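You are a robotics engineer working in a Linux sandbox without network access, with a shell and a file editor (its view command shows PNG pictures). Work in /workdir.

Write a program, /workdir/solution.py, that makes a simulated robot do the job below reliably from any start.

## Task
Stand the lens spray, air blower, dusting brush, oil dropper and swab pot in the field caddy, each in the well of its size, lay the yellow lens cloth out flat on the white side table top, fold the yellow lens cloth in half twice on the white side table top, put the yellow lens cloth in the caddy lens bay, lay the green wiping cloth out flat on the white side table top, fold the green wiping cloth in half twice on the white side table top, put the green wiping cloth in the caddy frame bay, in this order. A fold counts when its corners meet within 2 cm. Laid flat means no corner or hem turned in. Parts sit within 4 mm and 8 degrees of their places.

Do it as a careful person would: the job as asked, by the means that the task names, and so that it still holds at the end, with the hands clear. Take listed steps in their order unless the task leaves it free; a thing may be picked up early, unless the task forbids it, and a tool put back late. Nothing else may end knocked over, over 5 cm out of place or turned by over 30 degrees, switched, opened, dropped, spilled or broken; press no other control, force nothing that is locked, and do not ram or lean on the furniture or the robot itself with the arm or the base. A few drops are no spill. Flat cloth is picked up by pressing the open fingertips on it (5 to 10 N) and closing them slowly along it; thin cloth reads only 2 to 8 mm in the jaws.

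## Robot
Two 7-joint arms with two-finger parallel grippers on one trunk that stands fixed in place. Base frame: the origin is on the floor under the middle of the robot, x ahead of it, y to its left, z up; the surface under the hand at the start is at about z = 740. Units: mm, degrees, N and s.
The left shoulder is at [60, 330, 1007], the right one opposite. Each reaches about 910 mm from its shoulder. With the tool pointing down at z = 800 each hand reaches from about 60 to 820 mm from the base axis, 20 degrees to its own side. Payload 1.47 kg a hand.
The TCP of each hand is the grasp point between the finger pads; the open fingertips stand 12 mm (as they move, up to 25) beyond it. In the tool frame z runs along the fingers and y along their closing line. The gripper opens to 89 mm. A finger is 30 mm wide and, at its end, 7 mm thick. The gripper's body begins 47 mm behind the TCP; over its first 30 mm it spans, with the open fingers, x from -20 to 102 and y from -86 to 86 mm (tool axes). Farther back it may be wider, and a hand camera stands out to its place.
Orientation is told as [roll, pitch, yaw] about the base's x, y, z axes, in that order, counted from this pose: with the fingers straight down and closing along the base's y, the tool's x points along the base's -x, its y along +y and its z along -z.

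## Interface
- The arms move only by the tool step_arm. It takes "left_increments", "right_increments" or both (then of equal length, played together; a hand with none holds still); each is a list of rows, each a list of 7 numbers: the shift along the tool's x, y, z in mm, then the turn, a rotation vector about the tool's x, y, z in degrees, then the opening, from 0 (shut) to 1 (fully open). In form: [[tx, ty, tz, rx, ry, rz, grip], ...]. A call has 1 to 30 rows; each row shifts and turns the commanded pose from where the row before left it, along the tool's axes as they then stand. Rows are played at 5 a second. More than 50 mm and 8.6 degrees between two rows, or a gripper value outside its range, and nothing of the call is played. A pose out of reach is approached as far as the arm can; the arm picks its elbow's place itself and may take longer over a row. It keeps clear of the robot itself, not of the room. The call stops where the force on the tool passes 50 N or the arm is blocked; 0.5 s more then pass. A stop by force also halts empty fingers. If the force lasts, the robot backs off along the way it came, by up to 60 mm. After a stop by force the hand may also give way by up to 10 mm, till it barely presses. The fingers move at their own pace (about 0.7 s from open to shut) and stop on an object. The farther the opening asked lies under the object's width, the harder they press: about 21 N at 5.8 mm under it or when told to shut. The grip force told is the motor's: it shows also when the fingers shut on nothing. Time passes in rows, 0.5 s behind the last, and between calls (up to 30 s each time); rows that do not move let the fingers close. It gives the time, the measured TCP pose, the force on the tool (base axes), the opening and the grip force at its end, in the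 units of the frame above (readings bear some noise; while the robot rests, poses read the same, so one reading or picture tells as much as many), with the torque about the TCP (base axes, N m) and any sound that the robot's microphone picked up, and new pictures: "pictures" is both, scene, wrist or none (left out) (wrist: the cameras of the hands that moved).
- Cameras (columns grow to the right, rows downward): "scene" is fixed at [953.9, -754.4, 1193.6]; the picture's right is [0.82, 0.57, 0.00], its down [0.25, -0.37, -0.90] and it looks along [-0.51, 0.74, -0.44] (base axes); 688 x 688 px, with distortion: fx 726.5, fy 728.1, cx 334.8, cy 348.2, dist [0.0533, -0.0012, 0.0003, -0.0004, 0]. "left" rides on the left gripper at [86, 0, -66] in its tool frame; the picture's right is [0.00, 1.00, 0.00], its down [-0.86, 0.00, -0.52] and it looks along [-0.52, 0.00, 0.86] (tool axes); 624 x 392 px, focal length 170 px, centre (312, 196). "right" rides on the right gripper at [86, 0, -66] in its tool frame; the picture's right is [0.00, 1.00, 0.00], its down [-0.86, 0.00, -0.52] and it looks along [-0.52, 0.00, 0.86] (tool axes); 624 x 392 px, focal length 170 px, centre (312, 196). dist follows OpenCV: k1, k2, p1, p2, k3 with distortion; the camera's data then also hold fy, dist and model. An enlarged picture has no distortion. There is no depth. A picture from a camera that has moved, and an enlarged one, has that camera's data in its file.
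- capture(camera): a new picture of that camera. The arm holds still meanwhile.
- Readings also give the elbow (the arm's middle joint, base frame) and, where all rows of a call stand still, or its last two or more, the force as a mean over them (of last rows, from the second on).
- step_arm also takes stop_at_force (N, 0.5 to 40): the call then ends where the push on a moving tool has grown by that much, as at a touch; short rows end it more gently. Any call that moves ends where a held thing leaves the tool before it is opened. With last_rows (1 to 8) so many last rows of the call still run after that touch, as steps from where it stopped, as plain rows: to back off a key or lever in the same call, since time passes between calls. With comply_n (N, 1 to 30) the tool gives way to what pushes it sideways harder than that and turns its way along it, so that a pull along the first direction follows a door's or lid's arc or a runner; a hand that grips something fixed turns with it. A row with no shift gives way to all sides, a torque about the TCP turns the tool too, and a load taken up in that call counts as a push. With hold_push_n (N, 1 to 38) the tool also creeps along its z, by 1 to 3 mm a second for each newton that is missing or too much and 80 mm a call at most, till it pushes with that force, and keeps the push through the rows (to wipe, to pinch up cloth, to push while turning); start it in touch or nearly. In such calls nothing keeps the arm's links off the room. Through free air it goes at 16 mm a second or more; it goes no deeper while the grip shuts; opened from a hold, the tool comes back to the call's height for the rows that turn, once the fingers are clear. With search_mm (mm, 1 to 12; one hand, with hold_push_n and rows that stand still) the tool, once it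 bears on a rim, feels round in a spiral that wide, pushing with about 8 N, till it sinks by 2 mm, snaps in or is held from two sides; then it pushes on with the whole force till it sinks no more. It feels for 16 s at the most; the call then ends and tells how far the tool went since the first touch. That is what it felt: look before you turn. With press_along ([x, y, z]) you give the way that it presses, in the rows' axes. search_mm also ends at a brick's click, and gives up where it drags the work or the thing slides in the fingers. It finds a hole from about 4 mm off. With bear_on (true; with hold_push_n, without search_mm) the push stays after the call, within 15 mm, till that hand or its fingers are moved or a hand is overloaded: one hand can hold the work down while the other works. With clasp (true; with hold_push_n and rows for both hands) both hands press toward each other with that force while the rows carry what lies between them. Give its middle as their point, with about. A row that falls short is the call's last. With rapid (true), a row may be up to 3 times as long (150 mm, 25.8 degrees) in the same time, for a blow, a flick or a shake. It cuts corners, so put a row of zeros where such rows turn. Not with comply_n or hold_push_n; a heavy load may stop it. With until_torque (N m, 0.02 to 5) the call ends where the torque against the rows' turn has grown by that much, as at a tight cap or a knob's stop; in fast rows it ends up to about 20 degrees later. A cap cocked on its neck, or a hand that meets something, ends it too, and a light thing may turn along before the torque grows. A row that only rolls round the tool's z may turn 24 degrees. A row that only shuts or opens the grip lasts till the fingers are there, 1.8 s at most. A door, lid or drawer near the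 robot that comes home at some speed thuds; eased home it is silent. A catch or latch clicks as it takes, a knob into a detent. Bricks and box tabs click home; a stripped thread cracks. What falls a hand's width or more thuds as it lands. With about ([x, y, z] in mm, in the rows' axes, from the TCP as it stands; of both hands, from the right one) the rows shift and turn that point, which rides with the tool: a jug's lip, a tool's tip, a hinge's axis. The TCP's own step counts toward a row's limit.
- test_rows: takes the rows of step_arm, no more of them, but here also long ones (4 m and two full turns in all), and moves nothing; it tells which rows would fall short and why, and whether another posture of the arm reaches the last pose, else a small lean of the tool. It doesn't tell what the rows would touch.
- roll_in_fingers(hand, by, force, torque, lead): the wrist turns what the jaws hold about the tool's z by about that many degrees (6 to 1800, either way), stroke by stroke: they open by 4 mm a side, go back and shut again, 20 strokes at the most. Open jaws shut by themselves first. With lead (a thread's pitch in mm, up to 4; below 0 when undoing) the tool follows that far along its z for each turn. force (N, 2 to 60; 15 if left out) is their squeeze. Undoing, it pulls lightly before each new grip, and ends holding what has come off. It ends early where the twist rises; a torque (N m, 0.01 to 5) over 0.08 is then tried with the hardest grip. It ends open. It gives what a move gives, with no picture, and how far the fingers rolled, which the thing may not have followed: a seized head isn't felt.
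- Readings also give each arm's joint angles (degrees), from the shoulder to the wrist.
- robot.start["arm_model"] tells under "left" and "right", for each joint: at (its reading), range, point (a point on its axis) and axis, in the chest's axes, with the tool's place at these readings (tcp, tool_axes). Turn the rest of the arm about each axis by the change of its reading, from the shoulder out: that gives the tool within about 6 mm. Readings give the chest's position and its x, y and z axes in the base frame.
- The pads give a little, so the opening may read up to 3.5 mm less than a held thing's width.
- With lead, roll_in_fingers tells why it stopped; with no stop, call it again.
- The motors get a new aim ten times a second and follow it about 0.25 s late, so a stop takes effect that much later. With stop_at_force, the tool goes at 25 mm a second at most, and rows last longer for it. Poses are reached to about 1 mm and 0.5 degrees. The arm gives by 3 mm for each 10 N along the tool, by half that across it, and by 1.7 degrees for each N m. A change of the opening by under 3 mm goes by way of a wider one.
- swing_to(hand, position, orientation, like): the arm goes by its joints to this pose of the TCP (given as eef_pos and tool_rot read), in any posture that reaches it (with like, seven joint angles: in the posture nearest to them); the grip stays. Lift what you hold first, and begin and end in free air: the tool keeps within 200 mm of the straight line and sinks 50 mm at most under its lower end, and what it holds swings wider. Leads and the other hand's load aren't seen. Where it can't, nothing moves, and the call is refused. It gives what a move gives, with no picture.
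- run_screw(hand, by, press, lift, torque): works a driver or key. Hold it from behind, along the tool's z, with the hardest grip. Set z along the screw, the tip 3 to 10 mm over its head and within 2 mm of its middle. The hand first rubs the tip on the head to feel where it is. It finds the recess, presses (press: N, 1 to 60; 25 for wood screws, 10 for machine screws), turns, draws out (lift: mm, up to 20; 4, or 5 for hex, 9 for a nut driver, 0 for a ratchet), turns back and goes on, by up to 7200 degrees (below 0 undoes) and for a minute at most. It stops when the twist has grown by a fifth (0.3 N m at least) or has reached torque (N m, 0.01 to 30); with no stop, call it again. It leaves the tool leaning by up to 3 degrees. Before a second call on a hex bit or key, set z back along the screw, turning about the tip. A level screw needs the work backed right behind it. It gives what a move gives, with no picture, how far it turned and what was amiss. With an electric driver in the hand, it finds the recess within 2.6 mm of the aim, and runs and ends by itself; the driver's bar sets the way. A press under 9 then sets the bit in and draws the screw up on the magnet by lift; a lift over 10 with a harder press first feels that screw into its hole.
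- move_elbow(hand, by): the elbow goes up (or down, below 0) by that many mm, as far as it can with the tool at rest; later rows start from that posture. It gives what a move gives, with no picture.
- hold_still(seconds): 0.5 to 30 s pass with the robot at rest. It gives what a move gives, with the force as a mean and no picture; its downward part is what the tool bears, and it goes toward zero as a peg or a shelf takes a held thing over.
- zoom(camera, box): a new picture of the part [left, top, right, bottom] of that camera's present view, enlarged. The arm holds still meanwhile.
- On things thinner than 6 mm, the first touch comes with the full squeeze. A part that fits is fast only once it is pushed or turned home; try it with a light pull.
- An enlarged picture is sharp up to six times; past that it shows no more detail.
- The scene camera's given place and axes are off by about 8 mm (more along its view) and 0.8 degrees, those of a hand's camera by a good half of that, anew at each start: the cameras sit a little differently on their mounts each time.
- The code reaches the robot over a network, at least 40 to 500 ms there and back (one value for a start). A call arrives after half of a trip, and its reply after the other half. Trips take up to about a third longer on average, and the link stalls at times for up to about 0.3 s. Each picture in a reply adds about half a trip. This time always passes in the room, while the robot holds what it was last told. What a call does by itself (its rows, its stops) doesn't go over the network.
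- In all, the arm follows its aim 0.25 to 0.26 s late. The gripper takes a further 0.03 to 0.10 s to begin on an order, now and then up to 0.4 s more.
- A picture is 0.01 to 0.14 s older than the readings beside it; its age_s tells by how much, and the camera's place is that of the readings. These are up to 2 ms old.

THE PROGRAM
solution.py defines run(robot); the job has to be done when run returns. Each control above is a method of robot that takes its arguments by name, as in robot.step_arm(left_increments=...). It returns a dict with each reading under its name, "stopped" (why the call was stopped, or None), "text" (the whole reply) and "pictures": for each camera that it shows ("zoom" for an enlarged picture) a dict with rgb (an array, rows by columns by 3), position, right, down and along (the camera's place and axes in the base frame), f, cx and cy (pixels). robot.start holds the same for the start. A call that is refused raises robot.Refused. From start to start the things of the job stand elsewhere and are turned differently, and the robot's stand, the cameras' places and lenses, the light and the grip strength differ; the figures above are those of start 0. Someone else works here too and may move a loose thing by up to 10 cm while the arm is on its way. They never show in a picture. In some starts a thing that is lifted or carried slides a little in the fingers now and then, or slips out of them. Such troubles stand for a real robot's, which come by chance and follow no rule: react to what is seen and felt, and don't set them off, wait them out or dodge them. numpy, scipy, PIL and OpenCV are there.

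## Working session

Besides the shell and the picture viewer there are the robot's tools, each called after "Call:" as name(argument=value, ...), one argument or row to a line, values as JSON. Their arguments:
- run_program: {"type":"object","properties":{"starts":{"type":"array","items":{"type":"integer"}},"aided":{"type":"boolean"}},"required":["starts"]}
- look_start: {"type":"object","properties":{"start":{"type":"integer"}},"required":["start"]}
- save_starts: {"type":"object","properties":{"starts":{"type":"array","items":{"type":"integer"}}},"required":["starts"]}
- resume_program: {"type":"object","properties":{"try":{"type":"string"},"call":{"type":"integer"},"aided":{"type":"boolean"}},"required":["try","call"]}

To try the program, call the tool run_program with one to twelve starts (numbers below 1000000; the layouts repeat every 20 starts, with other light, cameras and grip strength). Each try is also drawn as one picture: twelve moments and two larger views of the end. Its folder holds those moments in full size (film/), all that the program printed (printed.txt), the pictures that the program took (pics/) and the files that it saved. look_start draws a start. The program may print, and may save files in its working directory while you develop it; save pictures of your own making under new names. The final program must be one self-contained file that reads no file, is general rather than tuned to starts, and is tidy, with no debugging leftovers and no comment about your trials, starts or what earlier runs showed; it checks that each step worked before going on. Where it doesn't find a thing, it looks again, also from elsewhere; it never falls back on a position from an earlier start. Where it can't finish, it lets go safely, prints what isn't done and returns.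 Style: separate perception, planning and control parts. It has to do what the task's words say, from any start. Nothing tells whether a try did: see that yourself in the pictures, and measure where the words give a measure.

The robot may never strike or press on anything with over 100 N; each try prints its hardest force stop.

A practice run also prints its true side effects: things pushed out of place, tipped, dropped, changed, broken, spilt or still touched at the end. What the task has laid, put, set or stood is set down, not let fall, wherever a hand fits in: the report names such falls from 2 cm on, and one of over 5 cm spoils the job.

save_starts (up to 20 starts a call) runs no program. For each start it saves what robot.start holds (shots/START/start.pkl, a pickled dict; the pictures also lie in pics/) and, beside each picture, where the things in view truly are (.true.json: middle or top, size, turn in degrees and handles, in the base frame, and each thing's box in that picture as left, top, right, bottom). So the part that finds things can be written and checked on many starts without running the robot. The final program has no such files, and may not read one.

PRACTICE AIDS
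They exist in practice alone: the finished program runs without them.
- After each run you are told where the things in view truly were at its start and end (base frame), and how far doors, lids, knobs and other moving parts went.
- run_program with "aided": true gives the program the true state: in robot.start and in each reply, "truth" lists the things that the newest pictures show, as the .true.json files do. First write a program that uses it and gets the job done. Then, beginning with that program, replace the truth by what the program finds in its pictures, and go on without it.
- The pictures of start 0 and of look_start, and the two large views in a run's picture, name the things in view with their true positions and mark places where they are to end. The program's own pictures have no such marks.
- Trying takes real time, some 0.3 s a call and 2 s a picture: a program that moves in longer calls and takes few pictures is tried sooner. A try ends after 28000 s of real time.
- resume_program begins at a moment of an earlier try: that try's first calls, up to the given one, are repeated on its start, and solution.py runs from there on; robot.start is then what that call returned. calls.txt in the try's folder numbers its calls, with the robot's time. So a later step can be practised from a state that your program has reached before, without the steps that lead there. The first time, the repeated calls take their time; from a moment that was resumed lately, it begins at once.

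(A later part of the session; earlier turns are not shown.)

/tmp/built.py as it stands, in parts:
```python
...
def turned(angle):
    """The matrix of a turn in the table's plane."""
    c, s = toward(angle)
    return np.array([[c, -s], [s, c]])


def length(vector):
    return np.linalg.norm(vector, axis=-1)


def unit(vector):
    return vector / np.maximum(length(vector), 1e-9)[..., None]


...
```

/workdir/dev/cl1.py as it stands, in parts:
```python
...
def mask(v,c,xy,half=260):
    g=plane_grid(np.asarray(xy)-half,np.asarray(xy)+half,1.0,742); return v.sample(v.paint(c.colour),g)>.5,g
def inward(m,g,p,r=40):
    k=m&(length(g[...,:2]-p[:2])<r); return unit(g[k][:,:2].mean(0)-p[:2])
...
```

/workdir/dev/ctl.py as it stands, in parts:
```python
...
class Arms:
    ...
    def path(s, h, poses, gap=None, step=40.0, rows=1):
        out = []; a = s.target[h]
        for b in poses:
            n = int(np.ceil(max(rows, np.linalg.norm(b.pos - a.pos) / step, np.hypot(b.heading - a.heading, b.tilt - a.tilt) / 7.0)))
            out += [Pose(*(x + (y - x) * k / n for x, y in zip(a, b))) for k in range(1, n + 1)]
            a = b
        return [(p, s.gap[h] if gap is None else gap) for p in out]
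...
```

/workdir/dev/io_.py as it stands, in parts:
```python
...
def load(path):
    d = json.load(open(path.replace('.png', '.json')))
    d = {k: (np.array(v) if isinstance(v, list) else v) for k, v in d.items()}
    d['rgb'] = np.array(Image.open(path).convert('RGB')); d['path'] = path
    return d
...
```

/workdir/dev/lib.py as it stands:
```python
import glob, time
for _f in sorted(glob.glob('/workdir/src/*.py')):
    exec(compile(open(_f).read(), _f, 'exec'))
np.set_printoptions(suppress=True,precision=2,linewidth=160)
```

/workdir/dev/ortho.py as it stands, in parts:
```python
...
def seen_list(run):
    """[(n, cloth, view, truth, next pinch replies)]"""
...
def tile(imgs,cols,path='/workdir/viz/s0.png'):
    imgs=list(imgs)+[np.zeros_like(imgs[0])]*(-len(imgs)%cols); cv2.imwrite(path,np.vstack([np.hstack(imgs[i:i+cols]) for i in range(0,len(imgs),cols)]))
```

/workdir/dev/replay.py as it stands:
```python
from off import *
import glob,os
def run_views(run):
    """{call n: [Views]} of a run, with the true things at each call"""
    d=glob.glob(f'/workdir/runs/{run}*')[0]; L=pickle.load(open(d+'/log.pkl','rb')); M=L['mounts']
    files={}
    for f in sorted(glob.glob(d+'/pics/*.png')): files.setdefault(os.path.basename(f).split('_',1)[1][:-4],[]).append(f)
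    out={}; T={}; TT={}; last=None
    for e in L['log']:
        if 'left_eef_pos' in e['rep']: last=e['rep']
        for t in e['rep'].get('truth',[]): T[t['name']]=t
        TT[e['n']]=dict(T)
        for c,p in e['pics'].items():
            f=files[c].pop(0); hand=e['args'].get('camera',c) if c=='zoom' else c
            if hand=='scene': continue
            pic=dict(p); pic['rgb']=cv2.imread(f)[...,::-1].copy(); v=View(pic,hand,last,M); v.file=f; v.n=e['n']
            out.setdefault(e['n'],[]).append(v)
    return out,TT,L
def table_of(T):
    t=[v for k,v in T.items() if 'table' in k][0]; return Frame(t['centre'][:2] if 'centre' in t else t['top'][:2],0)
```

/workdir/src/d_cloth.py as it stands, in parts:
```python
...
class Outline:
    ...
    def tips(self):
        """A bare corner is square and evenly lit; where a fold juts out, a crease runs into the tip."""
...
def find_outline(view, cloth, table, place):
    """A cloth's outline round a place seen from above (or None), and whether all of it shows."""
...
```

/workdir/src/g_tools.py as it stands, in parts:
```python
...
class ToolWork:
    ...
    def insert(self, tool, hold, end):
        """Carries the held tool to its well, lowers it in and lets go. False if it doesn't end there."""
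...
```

```bash
cd /workdir && cat > /tmp/ds.py <<'EOF'
import sys; sys.path.insert(0,'/workdir/dev')
from ortho import *
import ast
out=[]
for d in sorted(x for r in sys.argv[2:] for x in glob.glob(f'/workdir/runs/{r}*')):
    S={e['n']:e for e in seen_list(os.path.basename(d))}; prev=None; act=None; rel=None; folded=False
    for l in open(d+'/printed.txt'):
        if 'SEEN' in l:
            e=S[int(l[1:].split()[0])]
            if not e['T']: prev=None; continue
            C=np.array(e['T']['own_corners']); o,_=find_outline(e['view'],e['cloth'],e['table'],np.r_[C.mean(0)[:2],742])
            cur=dict(run=d.split('/')[-1],n=e['n'],colour=e['cloth'].colour,tips=[tuple(t) for t in o.tips()],C=C,area=o.area/253**2,open=e['T']['lies_open'],points=o.points[::7].astype(np.float32),last=act,rel=rel,prev=len(out)-1 if prev else None,act=None,table=e['table'].origin)
            if prev and prev['colour']!=cur['colour']: cur['last']=cur['rel']=cur['prev']=None
            out.append(cur); prev=cur; act=rel=None
        elif '  single' in l and prev: act=prev['act']=('S',[np.array(ast.literal_eval(re.findall(r'\[[-\d.,]+\]',l)[0]))])
        elif '  pair' in l and prev: act=prev['act']=('P',[np.array(ast.literal_eval(x)) for x in re.findall(r'\[[-\d.,]+\]',l)[:2]])
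        elif 'not pinched' in l and act: act=prev['act']=('x',act[1])
        elif '  release' in l: rel=[np.array(ast.literal_eval(x))[:2] for x in re.findall(r'\[[-\d.,]+\]',l)]
        elif 'STEP' in l and prev: prev['last']=('F',[])
pickle.dump(out,open(sys.argv[1],'wb')); print(len(out))
EOF
python3 /tmp/ds.py /tmp/ds.pkl 022 048 051
cat > /tmp/a2.py <<'EOF'
import sys; sys.path.insert(0,'/workdir/dev')
from lib import *; import pickle
D=pickle.load(open('/tmp/ds.pkl','rb'))
def cid(e,p,r=22):
    d=length(e['C'][:,:2]-p); return int(d.argmin()) if d.min()<r else None
K=[e for e in D if e['last'] and e['last'][0]=='S' and e['rel']]
print(len(K)); n=0; st=[]
for e in K:
    T=[Tip(*t) for t in e['tips']]; r=e['rel'][0]; P=D[e['prev']]
    a=min(T,key=lambda t:length(t.place-r)); c=max(T,key=lambda t:length(t.place-r)); side=[t for t in T if t is not a and t is not c]
    was=cid(P,e['last'][1][0]) is not None
    b=max(side,key=lambda t:t.likely) if side else None
    ia,ic,ib=cid(e,a.place,30),cid(e,c.place,30),b and cid(e,b.place)
    st.append((was,ia is not None,ic is not None,any(cid(e,t.place) is not None for t in side),ib is not None))
    print(e['run'][-3:],e['n'],'%.2f'%e['area'],'was',int(was),'A',ia,'%.2f'%a.likely,'C',ic,'%.2f'%c.likely,'L%d'%length(a.place-c.place),'|',[(cid(e,t.place),round(t.likely,2),int(length(t.place-a.place)),int(length(t.place-c.place))) for t in side if t.likely>.08 or cid(e,t.place) is not None])
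print(np.mean(st,0))
EOF
python3 /tmp/a2.py | sed 's/None/-/g; s/, /,/g'
```

```text
492
91
100 157 0.48 was 1 A - 0.80 C 1 0.27 L272 | [(2,0.93,224,110),(-,0.28,208,146)]
101 159 0.56 was 1 A - 0.36 C - 0.24 L277 | [(-,0.09,211,149)]
102 173 0.54 was 1 A - 0.23 C 1 0.95 L287 | [(-,0.88,234,163),(-,0.25,216,120)]
104 183 0.71 was 1 A - 0.09 C 1 0.94 L313 | [(0,0.96,198,250),(-,0.18,246,133)]
105 119 0.34 was 0 A - 0.02 C 0 0.98 L245 | [(-,0.37,198,107),(1,0.17,41,232),(-,0.18,72,213),(3,0.04,155,103)]
105 173 0.60 was 1 A - 0.01 C 1 0.43 L292 | [(-,0.33,234,122),(0,0.15,201,167)]
106 190 0.44 was 1 A - 0.48 C 1 0.94 L274 | [(2,0.83,228,177)]
108 192 0.57 was 1 A - 0.13 C 1 0.25 L282 | [(-,0.2,215,107),(-,0.11,237,144)]
110 117 0.31 was 1 A - 0.18 C 0 0.94 L259 | [(2,0.84,61,244),(-,0.22,163,143)]
110 161 0.53 was 1 A - 0.04 C - 0.15 L254 | [(-,0.43,42,266),(-,0.36,208,99),(-,0.1,223,153)]
112 181 0.60 was 1 A - 0.12 C 1 0.46 L286 | [(-,0.13,214,138)]
114 166 0.34 was 1 A - 0.59 C 2 0.83 L245 | [(-,0.38,200,149),(-,0.12,47,217)]
115 131 0.25 was 0 A - 0.10 C - 0.00 L149 | [(0,0.63,102,136),(-,0.52,71,162)]
115 174 0.30 was 0 A - 0.00 C 3 0.28 L109 | [(0,0.27,49,155),(-,0.23,150,197),(-,0.23,88,185)]
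115 199 0.61 was 1 A - 0.04 C 1 0.95 L300 | [(-,0.08,68,311)]
118 174 0.62 was 1 A - 0.21 C 1 0.72 L295 | [(2,0.96,237,179),(-,0.21,218,133)]
120 153 0.44 was 1 A - 0.00 C 0 0.96 L265 | [(-,0.84,205,154),(-,0.39,72,271),(3,0.13,154,122),(-,0.11,41,286)]
120 189 0.54 was 0 A 0 0.02 C 2 0.22 L258 | [(3,0.83,236,217)]
122 106 0.44 was 1 A - 0.00 C 0 0.70 L241 | [(2,0.94,94,288),(3,0.9,154,196),(-,0.4,41,277)]
122 143 0.40 was 1 A - 0.93 C 2 0.94 L234 | [(1,0.88,219,95),(-,0.2,217,63)]
124 144 0.26 was 1 A 2 0.92 C 0 0.95 L259 | [(-,0.55,43,258)]
125 97 0.31 was 1 A 2 0.87 C 0 0.96 L261 | [(-,0.8,46,269),(-,0.13,227,73),(-,0.11,177,104),(3,0.15,179,118)]
125 128 0.54 was 0 A - 0.00 C 1 0.91 L228 | [(-,0.75,46,263),(-,0.76,111,146),(-,0.35,154,220),(-,0.13,211,180)]
126 96 0.39 was 1 A - 0.03 C 0 0.95 L258 | [(2,0.82,63,252),(3,0.73,160,125),(1,0.55,209,75)]
128 102 0.38 was 1 A - 0.06 C 0 0.42 L276 | [(2,0.94,66,273),(3,0.9,156,177),(1,0.03,203,89)]
130 107 0.34 was 1 A - 0.07 C 0 0.85 L266 | [(2,0.97,68,249),(3,0.84,155,168),(1,0.4,197,103)]
130 241 0.41 was 1 A - 0.07 C 0 0.43 L224 | [(1,0.93,180,209),(-,0.3,69,266),(-,0.26,223,88)]
132 96 0.36 was 1 A 2 0.92 C 0 0.96 L258 | [(-,0.45,165,104),(-,0.48,204,133),(-,0.09,47,270)]
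132 132 0.39 was 1 A - 0.07 C - 0.81 L260 | [(3,0.62,198,106),(2,0.12,238,44),(1,0.11,128,181)]
132 219 0.63 was 1 A - 0.03 C 1 0.96 L290 | [(2,0.86,228,182),(-,0.17,206,146)]
134 97 0.32 was 1 A - 0.77 C 0 0.87 L254 | [(-,0.3,232,74),(3,0.68,140,135)]
135 98 0.30 was 1 A 2 0.49 C 0 0.92 L250 | [(-,0.78,46,281),(3,0.01,166,132)]
135 234 0.40 was 1 A - 0.01 C 0 0.33 L271 | [(1,0.36,182,163),(-,0.31,69,312)]
135 269 0.41 was 0 A 1 0.93 C 3 0.96 L296 | [(0,0.87,203,140),(-,0.12,281,62)]
135 298 0.54 was 1 A - 0.00 C 1 0.83 L259 | [(0,0.93,201,163),(2,0.61,192,111),(-,0.1,45,262),(-,0.08,244,42)]
138 95 0.42 was 1 A 2 0.92 C 0 0.69 L288 | [(-,0.78,45,298),(1,0.78,226,117),(3,0.92,192,208)]
140 92 0.40 was 1 A - 0.00 C 0 0.89 L244 | [(3,0.92,154,157),(2,0.54,96,287),(-,0.19,45,281)]
140 108 0.72 was 1 A - 0.01 C 1 0.88 L303 | [(3,0.8,42,325),(-,0.42,123,248),(-,0.09,145,252)]
140 234 0.46 was 1 A - 0.10 C - 0.29 L264 | [(-,0.42,53,262),(-,0.16,210,90),(-,0.13,224,137)]
141 93 0.46 was 1 A - 0.27 C 0 0.85 L277 | [(2,0.92,69,284),(3,0.91,162,208),(-,0.14,206,106)]
141 133 0.45 was 0 A 0 0.06 C - 0.09 L233 | [(-,0.75,44,257),(-,0.29,236,100)]
141 145 0.43 was 0 A - 0.83 C - 0.10 L219 | [(2,0.89,214,141),(3,0.15,230,40),(-,0.08,188,45)]
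141 158 0.40 was 0 A - 0.82 C 3 0.57 L250 | [(0,0.29,162,115),(2,0.91,228,94),(-,0.14,191,72)]
141 170 0.29 was 1 A - 0.06 C - 0.76 L220 | [(0,0.83,172,88),(-,0.11,128,132),(3,0.0,132,113)]
141 187 0.42 was 1 A - 0.26 C - 0.90 L258 | [(2,0.83,233,116),(-,0.74,72,255),(3,0.0,232,62)]
142 94 0.46 was 1 A - 0.00 C 0 0.82 L249 | [(2,0.94,93,273),(3,0.92,158,218),(-,0.22,42,280)]
142 150 0.34 was 1 A - 0.06 C 2 0.88 L271 | [(0,0.4,58,271),(-,0.46,194,151)]
142 162 0.46 was 1 A - 0.05 C 0 0.52 L296 | [(-,0.85,215,155),(-,0.09,253,52)]
143 104 0.36 was 1 A 2 0.89 C 0 0.90 L286 | [(-,0.77,43,298),(3,0.92,159,219)]
143 167 0.48 was 1 A - 0.89 C - 0.96 L249 | [(0,0.9,119,274),(2,0.28,259,119)]
143 229 0.46 was 1 A 0 0.00 C - 0.01 L210 | [(1,0.97,48,239),(2,0.83,176,129),(-,0.55,114,219)]
144 97 0.36 was 1 A 2 0.88 C 0 0.47 L249 | [(-,0.87,49,251),(3,0.92,181,144),(1,0.54,229,48),(-,0.13,237,49)]
144 114 0.59 was 1 A - 0.08 C 1 0.84 L250 | [(2,0.94,238,167)]
145 96 0.41 was 1 A - 0.32 C 0 0.98 L262 | [(2,0.96,76,200),(-,0.44,239,149),(-,0.13,224,44)]
145 184 0.41 was 0 A - 0.12 C 1 0.68 L246 | [(-,0.88,218,104),(-,0.12,41,246),(2,0.12,230,40)]
145 202 0.44 was 0 A - 0.33 C 3 0.02 L223 | [(2,0.9,139,244),(0,0.6,219,43),(-,0.11,76,249)]
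145 217 0.32 was 1 A - 0.00 C - 0.92 L252 | [(2,0.46,51,268),(0,0.59,233,46),(3,0.02,165,120)]
145 235 0.43 was 0 A 0 0.01 C 2 0.76 L271 | []
145 245 0.40 was 1 A 2 0.69 C 0 0.66 L305 | [(-,0.4,248,111),(1,0.18,186,155),(3,0.0,238,76)]
145 256 0.48 was 1 A - 0.01 C 2 0.85 L274 | [(3,0.81,212,141),(-,0.17,228,71),(1,0.16,173,115)]
146 96 0.27 was 1 A 2 0.73 C 0 0.68 L273 | [(-,0.7,43,269),(-,0.16,187,116),(3,0.27,173,113)]
146 127 0.45 was 1 A - 0.01 C 1 0.91 L237 | [(-,0.8,179,149),(2,0.12,192,73)]
146 139 0.43 was 1 A - 0.02 C - 0.02 L195 | [(0,0.87,154,177),(-,0.82,135,149),(3,0.19,174,70),(-,0.13,77,168)]
146 161 0.35 was 0 A - 0.01 C 0 0.94 L227 | [(2,0.82,66,260)]
146 173 0.33 was 1 A 3 0.49 C - 0.98 L246 | [(-,0.62,219,114),(0,0.0,44,246)]
146 185 0.45 was 0 A 1 0.03 C 3 0.93 L231 | [(-,0.93,211,122),(2,0.85,157,119)]
147 94 0.36 was 1 A 2 0.87 C 0 0.97 L273 | [(-,0.48,43,272),(-,0.15,191,102),(3,0.0,199,129)]
147 104 0.42 was 1 A 0 0.69 C 2 0.80 L326 | [(-,0.29,45,297)]
147 115 0.32 was 1 A - 0.20 C - 0.49 L275 | [(3,0.76,196,130),(1,0.63,155,170),(-,0.12,44,244)]
147 137 0.49 was 1 A - 0.00 C 1 0.92 L243 | [(-,0.93,153,183),(3,0.85,56,265),(-,0.12,85,244)]
147 227 0.25 was 0 A - 0.27 C - 0.62 L153 | [(2,0.69,106,129)]
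147 239 0.41 was 0 A - 0.00 C - 0.97 L189 | [(0,0.42,207,116),(2,0.43,124,266),(-,0.19,71,246)]
147 266 0.41 was 1 A 2 0.72 C 0 0.92 L331 | [(-,0.29,274,110)]
147 279 0.42 was 1 A - 0.01 C 2 0.61 L247 | [(3,0.97,186,212),(-,0.12,197,137)]
148 98 0.45 was 1 A - 0.14 C 0 0.90 L276 | [(3,0.87,172,169),(1,0.54,236,70),(2,0.34,67,288)]
148 133 0.36 was 1 A - 0.00 C - 0.87 L237 | [(0,0.88,41,233),(2,0.8,222,59),(3,0.88,163,150)]
148 151 0.63 was 1 A 3 0.91 C 1 0.68 L308 | [(0,0.95,236,239)]
148 248 0.41 was 0 A - 0.34 C 2 0.90 L226 | [(0,0.91,131,239),(-,0.97,178,116)]
149 98 0.40 was 1 A - 0.81 C 0 0.18 L305 | [(3,0.83,150,220),(1,0.06,214,117)]
149 113 0.60 was 1 A - 0.00 C 1 0.83 L297 | [(3,0.73,41,317),(-,0.28,98,251)]
150 97 0.31 was 1 A 2 0.92 C 0 0.97 L262 | [(-,0.31,45,253),(-,0.11,185,113),(-,0.17,222,69)]
150 107 0.39 was 1 A - 0.24 C 2 0.66 L290 | [(1,0.8,88,238),(-,0.5,198,125),(-,0.1,57,280)]
150 234 0.33 was 0 A - 0.29 C 1 0.70 L220 | [(-,0.96,202,116),(-,0.17,125,120)]
150 253 0.42 was 0 A - 0.00 C 3 0.60 L222 | [(2,0.45,121,233),(-,0.87,200,112)]
150 266 0.39 was 0 A - 0.21 C 2 0.62 L209 | [(3,0.5,123,223),(-,0.72,183,99)]
150 278 0.39 was 0 A - 0.01 C 3 0.80 L213 | [(2,0.61,136,241),(0,0.85,194,67),(1,0.38,102,257)]
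151 100 0.49 was 1 A - 0.72 C 0 0.69 L300 | [(3,0.86,152,233),(2,0.33,78,274)]
151 172 0.38 was 1 A - 0.00 C 2 0.10 L227 | [(-,0.67,41,266),(3,0.94,149,236),(-,0.91,206,165),(1,0.0,211,108)]
151 185 0.37 was 1 A 3 0.67 C 1 0.94 L246 | [(2,0.53,234,94),(-,0.83,157,127),(-,0.34,51,222)]
151 197 0.44 was 1 A - 0.05 C 3 0.85 L264 | [(2,0.86,123,239),(0,0.94,194,151)]
151 289 0.58 was 1 A - 0.03 C - 0.12 L260 | [(-,0.26,223,183)]
[0.77 0.24 0.79 0.79 0.59]
```

```bash
cd /workdir && cat > /tmp/a3.py <<'EOF'
import sys; sys.path.insert(0,'/workdir/dev')
from lib import *; import pickle
from scipy.optimize import minimize
D=pickle.load(open('/tmp/ds.pkl','rb'))
def cid(e,p,r=24):
    d=length(e['C'][:,:2]-p); return int(d.argmin()) if d.min()<r else None
X=[];Y=[];G=[]
for gi,e in enumerate(D):
    if not e['last'] or e['last'][0]=='F' or e['open']>.9: continue
    T=[Tip(*t) for t in e['tips']]; rel=e['rel'] or []
    for a,b in itertools.combinations(T,2):
        span,al=length(a.place-b.place),unit(b.place-a.place)
        if span<125: continue
        ac=(e['points']-a.place)@turned(90)@al; beyond=min((ac>8).mean(),(ac<-8).mean()); facing=max(a.inward@al,-b.inward@al); fmin=min(a.inward@al,-b.inward@al)
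        i,j=cid(e,a.place),cid(e,b.place); y=i is not None and j is not None and (i-j)%2==1
        sp=[any(length(t.place-r)<55 for r in rel) for t in (a,b)]
        X.append([1,np.log(a.likely+.02)+np.log(b.likely+.02),(min(span,253)-180)/70,min(max(span-258,0),30)/10,beyond,max(facing-.87,0),max(.3-fmin,0),sum(sp)*(e['last'][0]=='S'),all(sp)*(e['last'][0]=='P'),(e['area']-.5)*(min(span,253)-180)/70]); Y.append(y); G.append(gi)
X,Y,G=np.array(X,float),np.array(Y),np.array(G)
def fit(cols):
    f=lambda w:np.logaddexp(0,-(2*Y-1)*(X[:,cols]@w)).sum()+.02*w@w
    w=minimize(f,np.zeros(len(cols))).x; return w,f(w)
for cols in ([0,1,2,3,4,5],[0,1,2,3,4,5,6],list(range(10))):
    w,l=fit(cols); s=X[:,cols]@w; print(cols,w.round(2),round(l,1))
    for lo,hi in ((0,.47),(.47,.62),(.62,1)):
        R=[(s[G==g].max(),Y[G==g][s[G==g].argmax()],Y[G==g].any()) for g in set(G) if lo<D[g]['area']<=hi]; R=np.array(R)
        print('  area',lo,hi,len(R),'top1 %.2f any %.2f'%tuple(R[:,1:].mean(0)),[(t,int(((R[:,0]>t)&(R[:,0]<=u)).sum()),int(R[(R[:,0]>t)&(R[:,0]<=u),1].sum())) for t,u in ((-9,-3),(-3,-2),(-2,-1),(-1,0),(0,9))])
EOF
python3 /tmp/a3.py
```

```text
[0, 1, 2, 3, 4, 5] [ 0.28  0.81  1.17 -7.22 -8.72 -4.21] 753.9
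  area 0 0.47 150 top1 0.34 any 0.63 [(-9, 9, 0), (-3, 10, 5), (-2, 31, 2), (-1, 51, 14), (0, 49, 30)]
  area 0.47 0.62 51 top1 0.41 any 0.47 [(-9, 0, 0), (-3, 4, 1), (-2, 6, 0), (-1, 15, 5), (0, 26, 15)]
  area 0.62 1 121 top1 0.74 any 0.85 [(-9, 0, 0), (-3, 0, 0), (-2, 8, 0), (-1, 16, 5), (0, 97, 85)]
[0, 1, 2, 3, 4, 5, 6] [ 0.26  0.82  1.19 -7.26 -8.63 -4.15  0.61] 753.5
  area 0 0.47 150 top1 0.37 any 0.63 [(-9, 9, 0), (-3, 9, 5), (-2, 31, 3), (-1, 52, 17), (0, 49, 30)]
  area 0.47 0.62 51 top1 0.41 any 0.47 [(-9, 0, 0), (-3, 4, 1), (-2, 6, 0), (-1, 14, 5), (0, 27, 15)]
  area 0.62 1 121 top1 0.74 any 0.85 [(-9, 0, 0), (-3, 0, 0), (-2, 8, 0), (-1, 17, 6), (0, 96, 84)]
[0, 1, 2, 3, 4, 5, 6, 7, 8, 9] [ 0.17  0.87  0.62 -6.47 -6.31 -3.08  1.13 -0.34 -0.09  3.87] 725.0
  area 0 0.47 150 top1 0.35 any 0.63 [(-9, 12, 2), (-3, 15, 6), (-2, 32, 2), (-1, 72, 27), (0, 19, 16)]
  area 0.47 0.62 51 top1 0.43 any 0.47 [(-9, 0, 0), (-3, 7, 1), (-2, 5, 1), (-1, 16, 5), (0, 23, 15)]
  area 0.62 1 121 top1 0.74 any 0.85 [(-9, 0, 0), (-3, 0, 0), (-2, 9, 0), (-1, 13, 4), (0, 99, 86)]
```

```bash
cd /workdir && cat > /tmp/ds2.py <<'EOF'
import sys; sys.path.insert(0,'/workdir/dev')
from ortho import *
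D=pickle.load(open('/tmp/ds.pkl','rb')); out=[]; cache={}
for gi,e in enumerate(D):
    if not (e['last'] is None or e['last'][0]!='F') or e['open']>.9 : continue
    if e['run'] not in cache: cache={e['run']:{s['n']:s for s in seen_list(e['run'])}}
    s=cache[e['run']][e['n']]; o,_=find_outline(s['view'],s['cloth'],s['table'],np.r_[e['C'].mean(0)[:2],742])
    for k,t in enumerate(o.tips()):
        u=t.inward; v=turned(90)@u; a,b=np.meshgrid(np.arange(-20,60),np.arange(-50,51),indexing='ij'); P=t.place+a[...,None]*u+b[...,None]*v
        d=length(e['C'][:,:2]-t.place)
        out.append(dict(g=gi,k=k,grey=o._at(o.grey,P).astype(np.float16),mask=o._at(o.mask.astype(np.float32),P)>.5,d=d.min(),z=e['C'][d.argmin(),2],likely=t.likely,colour=e['colour'],first=e['last'] is None,area=e['area']))
pickle.dump(out,open('/tmp/tips.pkl','wb')); print(len(out))
rng=np.random.default_rng(0); L=[t for t in out if t['likely']>.55 and not t['first'] and t['area']<.62]
pos=[t for t in L if t['d']<12]; neg=[t for t in L if t['d']>24]; print(len(pos),len(neg))
def im(t):
    g=t['grey'].astype(np.float32); m=np.median(g[t['mask']]); x=np.where(t['mask'],128+300*np.log((g+1)/m),128+200*np.log((g+1)/np.percentile(g[~t['mask']],85))+90)
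    return cv2.resize(np.dstack([x.clip(0,255).astype(np.uint8)]*3),None,fx=1.5,fy=1.5)
tile([im(pos[i]) for i in rng.permutation(len(pos))[:48]]+[im(pos[0])*0]*12+[im(neg[i]) for i in rng.permutation(len(neg))[:48]],12)
EOF
python3 /tmp/ds2.py
```

```text
2349
306 105
```

View /workdir/viz/s0.png

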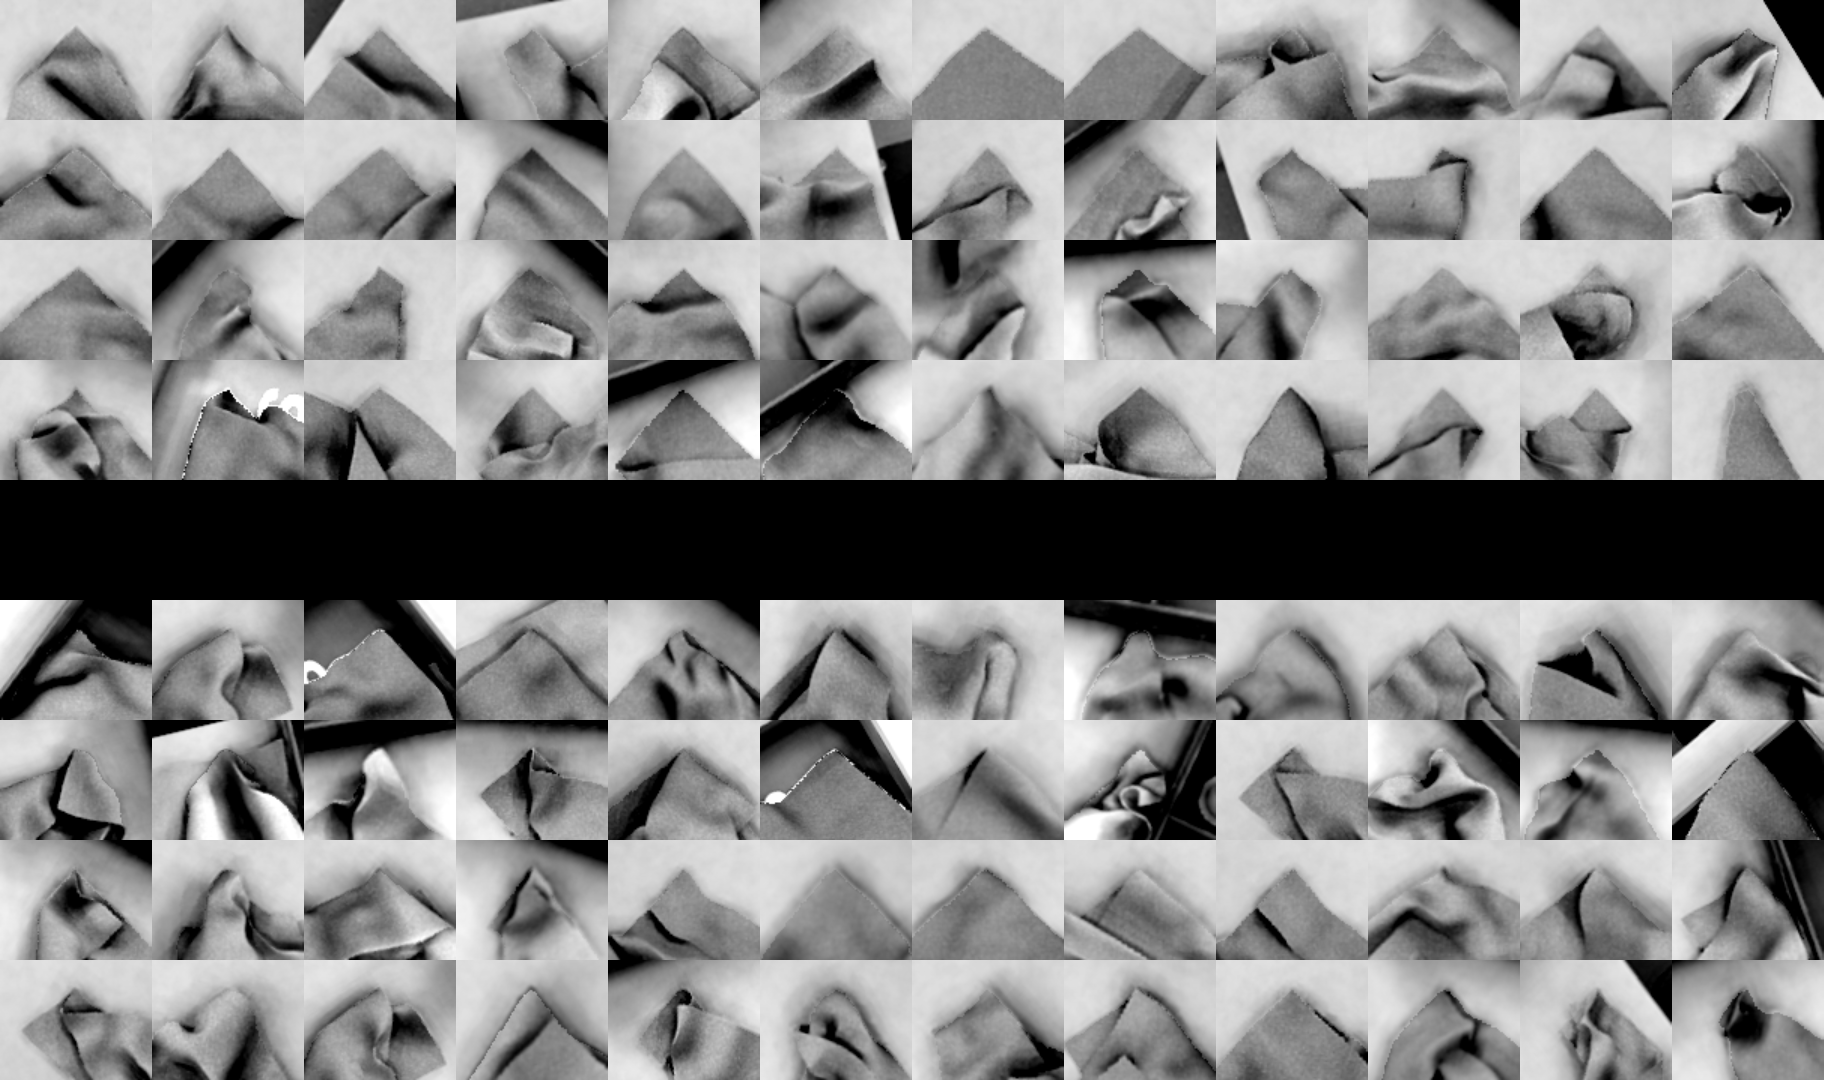

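```bash
cd /workdir && cat > /tmp/a4.py <<'EOF'
import sys; sys.path.insert(0,'/workdir/dev')
from lib import *; import pickle
from scipy.optimize import minimize
T=[t for t in pickle.load(open('/tmp/tips.pkl','rb')) if not t['first']]
a,b=np.meshgrid(np.arange(-20,60),np.arange(-50,51),indexing='ij'); R=np.hypot(a,b)
def feats(t):
    g=np.log(t['grey'].astype(np.float32)+4); m=t['mask']; din=cv2.distanceTransform(m.astype(np.uint8),cv2.DIST_L2,5); dout=cv2.distanceTransform((~m).astype(np.uint8),cv2.DIST_L2,5)
    op=lambda r:360*m[R<=r].mean()*1.0
    F={}
    F['o8']=abs(op(8)-108); F['o16']=abs(op(16)-100); F['logit']=np.log(t['likely']/(1-t['likely'])+1e-4)
    def pc(x,q,d=0): return np.percentile(x,q) if len(x)>3 else d
    for r in (12,20,30):
        ref=pc(g[(dout>10)&(dout<20)&(R<r+15)],50); near=g[(dout>2.2)&(dout<5)&(R<r)]
        F[f'sh{r}_15']=np.clip(ref-pc(near,15,ref),-.05,.3); F[f'sh{r}_50']=np.clip(ref-pc(near,50,ref),-.05,.3)
    for s,d in ((1.2,2.5),(2.5,3.5)):
        inner=(din>d).astype(np.float32); L,W=(cv2.GaussianBlur(x,(0,0),s) for x in (g*inner,inner)); G=100*np.hypot(*np.gradient(L/np.maximum(W,1e-3)))
        for r in (11,18,28): F[f'cr{s}_{r}']=np.log(pc(G[(din>d+1)&(R<r)],90,4)+.1)
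    med=np.median(g[m]); x=g[(din>2)&(R<14)]; F['dark']=np.clip(med-pc(x,10,med),0,.5); F['bright']=np.clip(pc(x,90,med)-med,0,.5); F['rng']=np.log(pc(x,95)-pc(x,5)+.02)
    return F
FF=[feats(t) for t in T]; N=list(FF[0]); X=np.array([[f[n] for n in N] for f in FF]); d=np.array([t['d'] for t in T]); keep=(d<14)|(d>24); X=X[keep]; Y=(d<14)[keep]; mu,sd=X.mean(0),X.std(0); Z=(X-mu)/sd
def fit(c):
    A=np.c_[np.ones(len(Z)),Z[:,c]]; f=lambda w:np.logaddexp(0,-(2*Y-1)*(A@w)).sum()+.05*w@w
    w=minimize(f,np.zeros(A.shape[1])).x; s=A@w; return f(w),w,((s>0)&Y).sum(),((s>0)&~Y).sum()
print(len(Y),Y.sum()); c=[]
for _ in range(6):
    r=sorted((fit(c+[i])[0],i) for i in range(len(N)) if i not in c); c.append(r[0][1]); l,w,tp,fp=fit(c); print([N[i] for i in c],round(l),tp,fp,(w[1:]/sd[c]).round(3),round(w[0]-(w[1:]*mu[c]/sd[c]).sum(),2),[(N[i],round(x)) for x,i in r[1:4]])
EOF
python3 /tmp/a4.py
```

```text
1958 735
['logit'] 742 582 156 [0.73] 0.08 [('o16', 809), ('o8', 837), ('rng', 1111)]
['logit', 'bright'] 710 598 139 [ 0.71 -7.96] 0.59 [('cr1.2_11', 717), ('rng', 719), ('sh20_15', 724)]
['logit', 'bright', 'cr1.2_11'] 692 591 133 [ 0.66 -7.44 -0.5 ] 1.04 [('rng', 694), ('sh20_50', 694), ('sh20_15', 694)]
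['logit', 'bright', 'cr1.2_11', 'o8'] 674 591 131 [ 0.42 -7.19 -0.67 -0.04] 2.2 [('cr2.5_18', 677), ('cr2.5_11', 678), ('cr1.2_28', 678)]
['logit', 'bright', 'cr1.2_11', 'o8', 'cr2.5_11'] 662 602 129 [ 0.46 -7.56 -1.72 -0.04  1.16] 2.68 [('sh12_15', 663), ('sh20_15', 663), ('sh20_50', 664)]
['logit', 'bright', 'cr1.2_11', 'o8', 'cr2.5_11', 'sh20_15'] 651 597 123 [ 0.44 -7.56 -1.67 -0.04  1.17 -3.39] 3.35 [('sh20_50', 651), ('sh12_15', 651), ('sh12_50', 653)]
```

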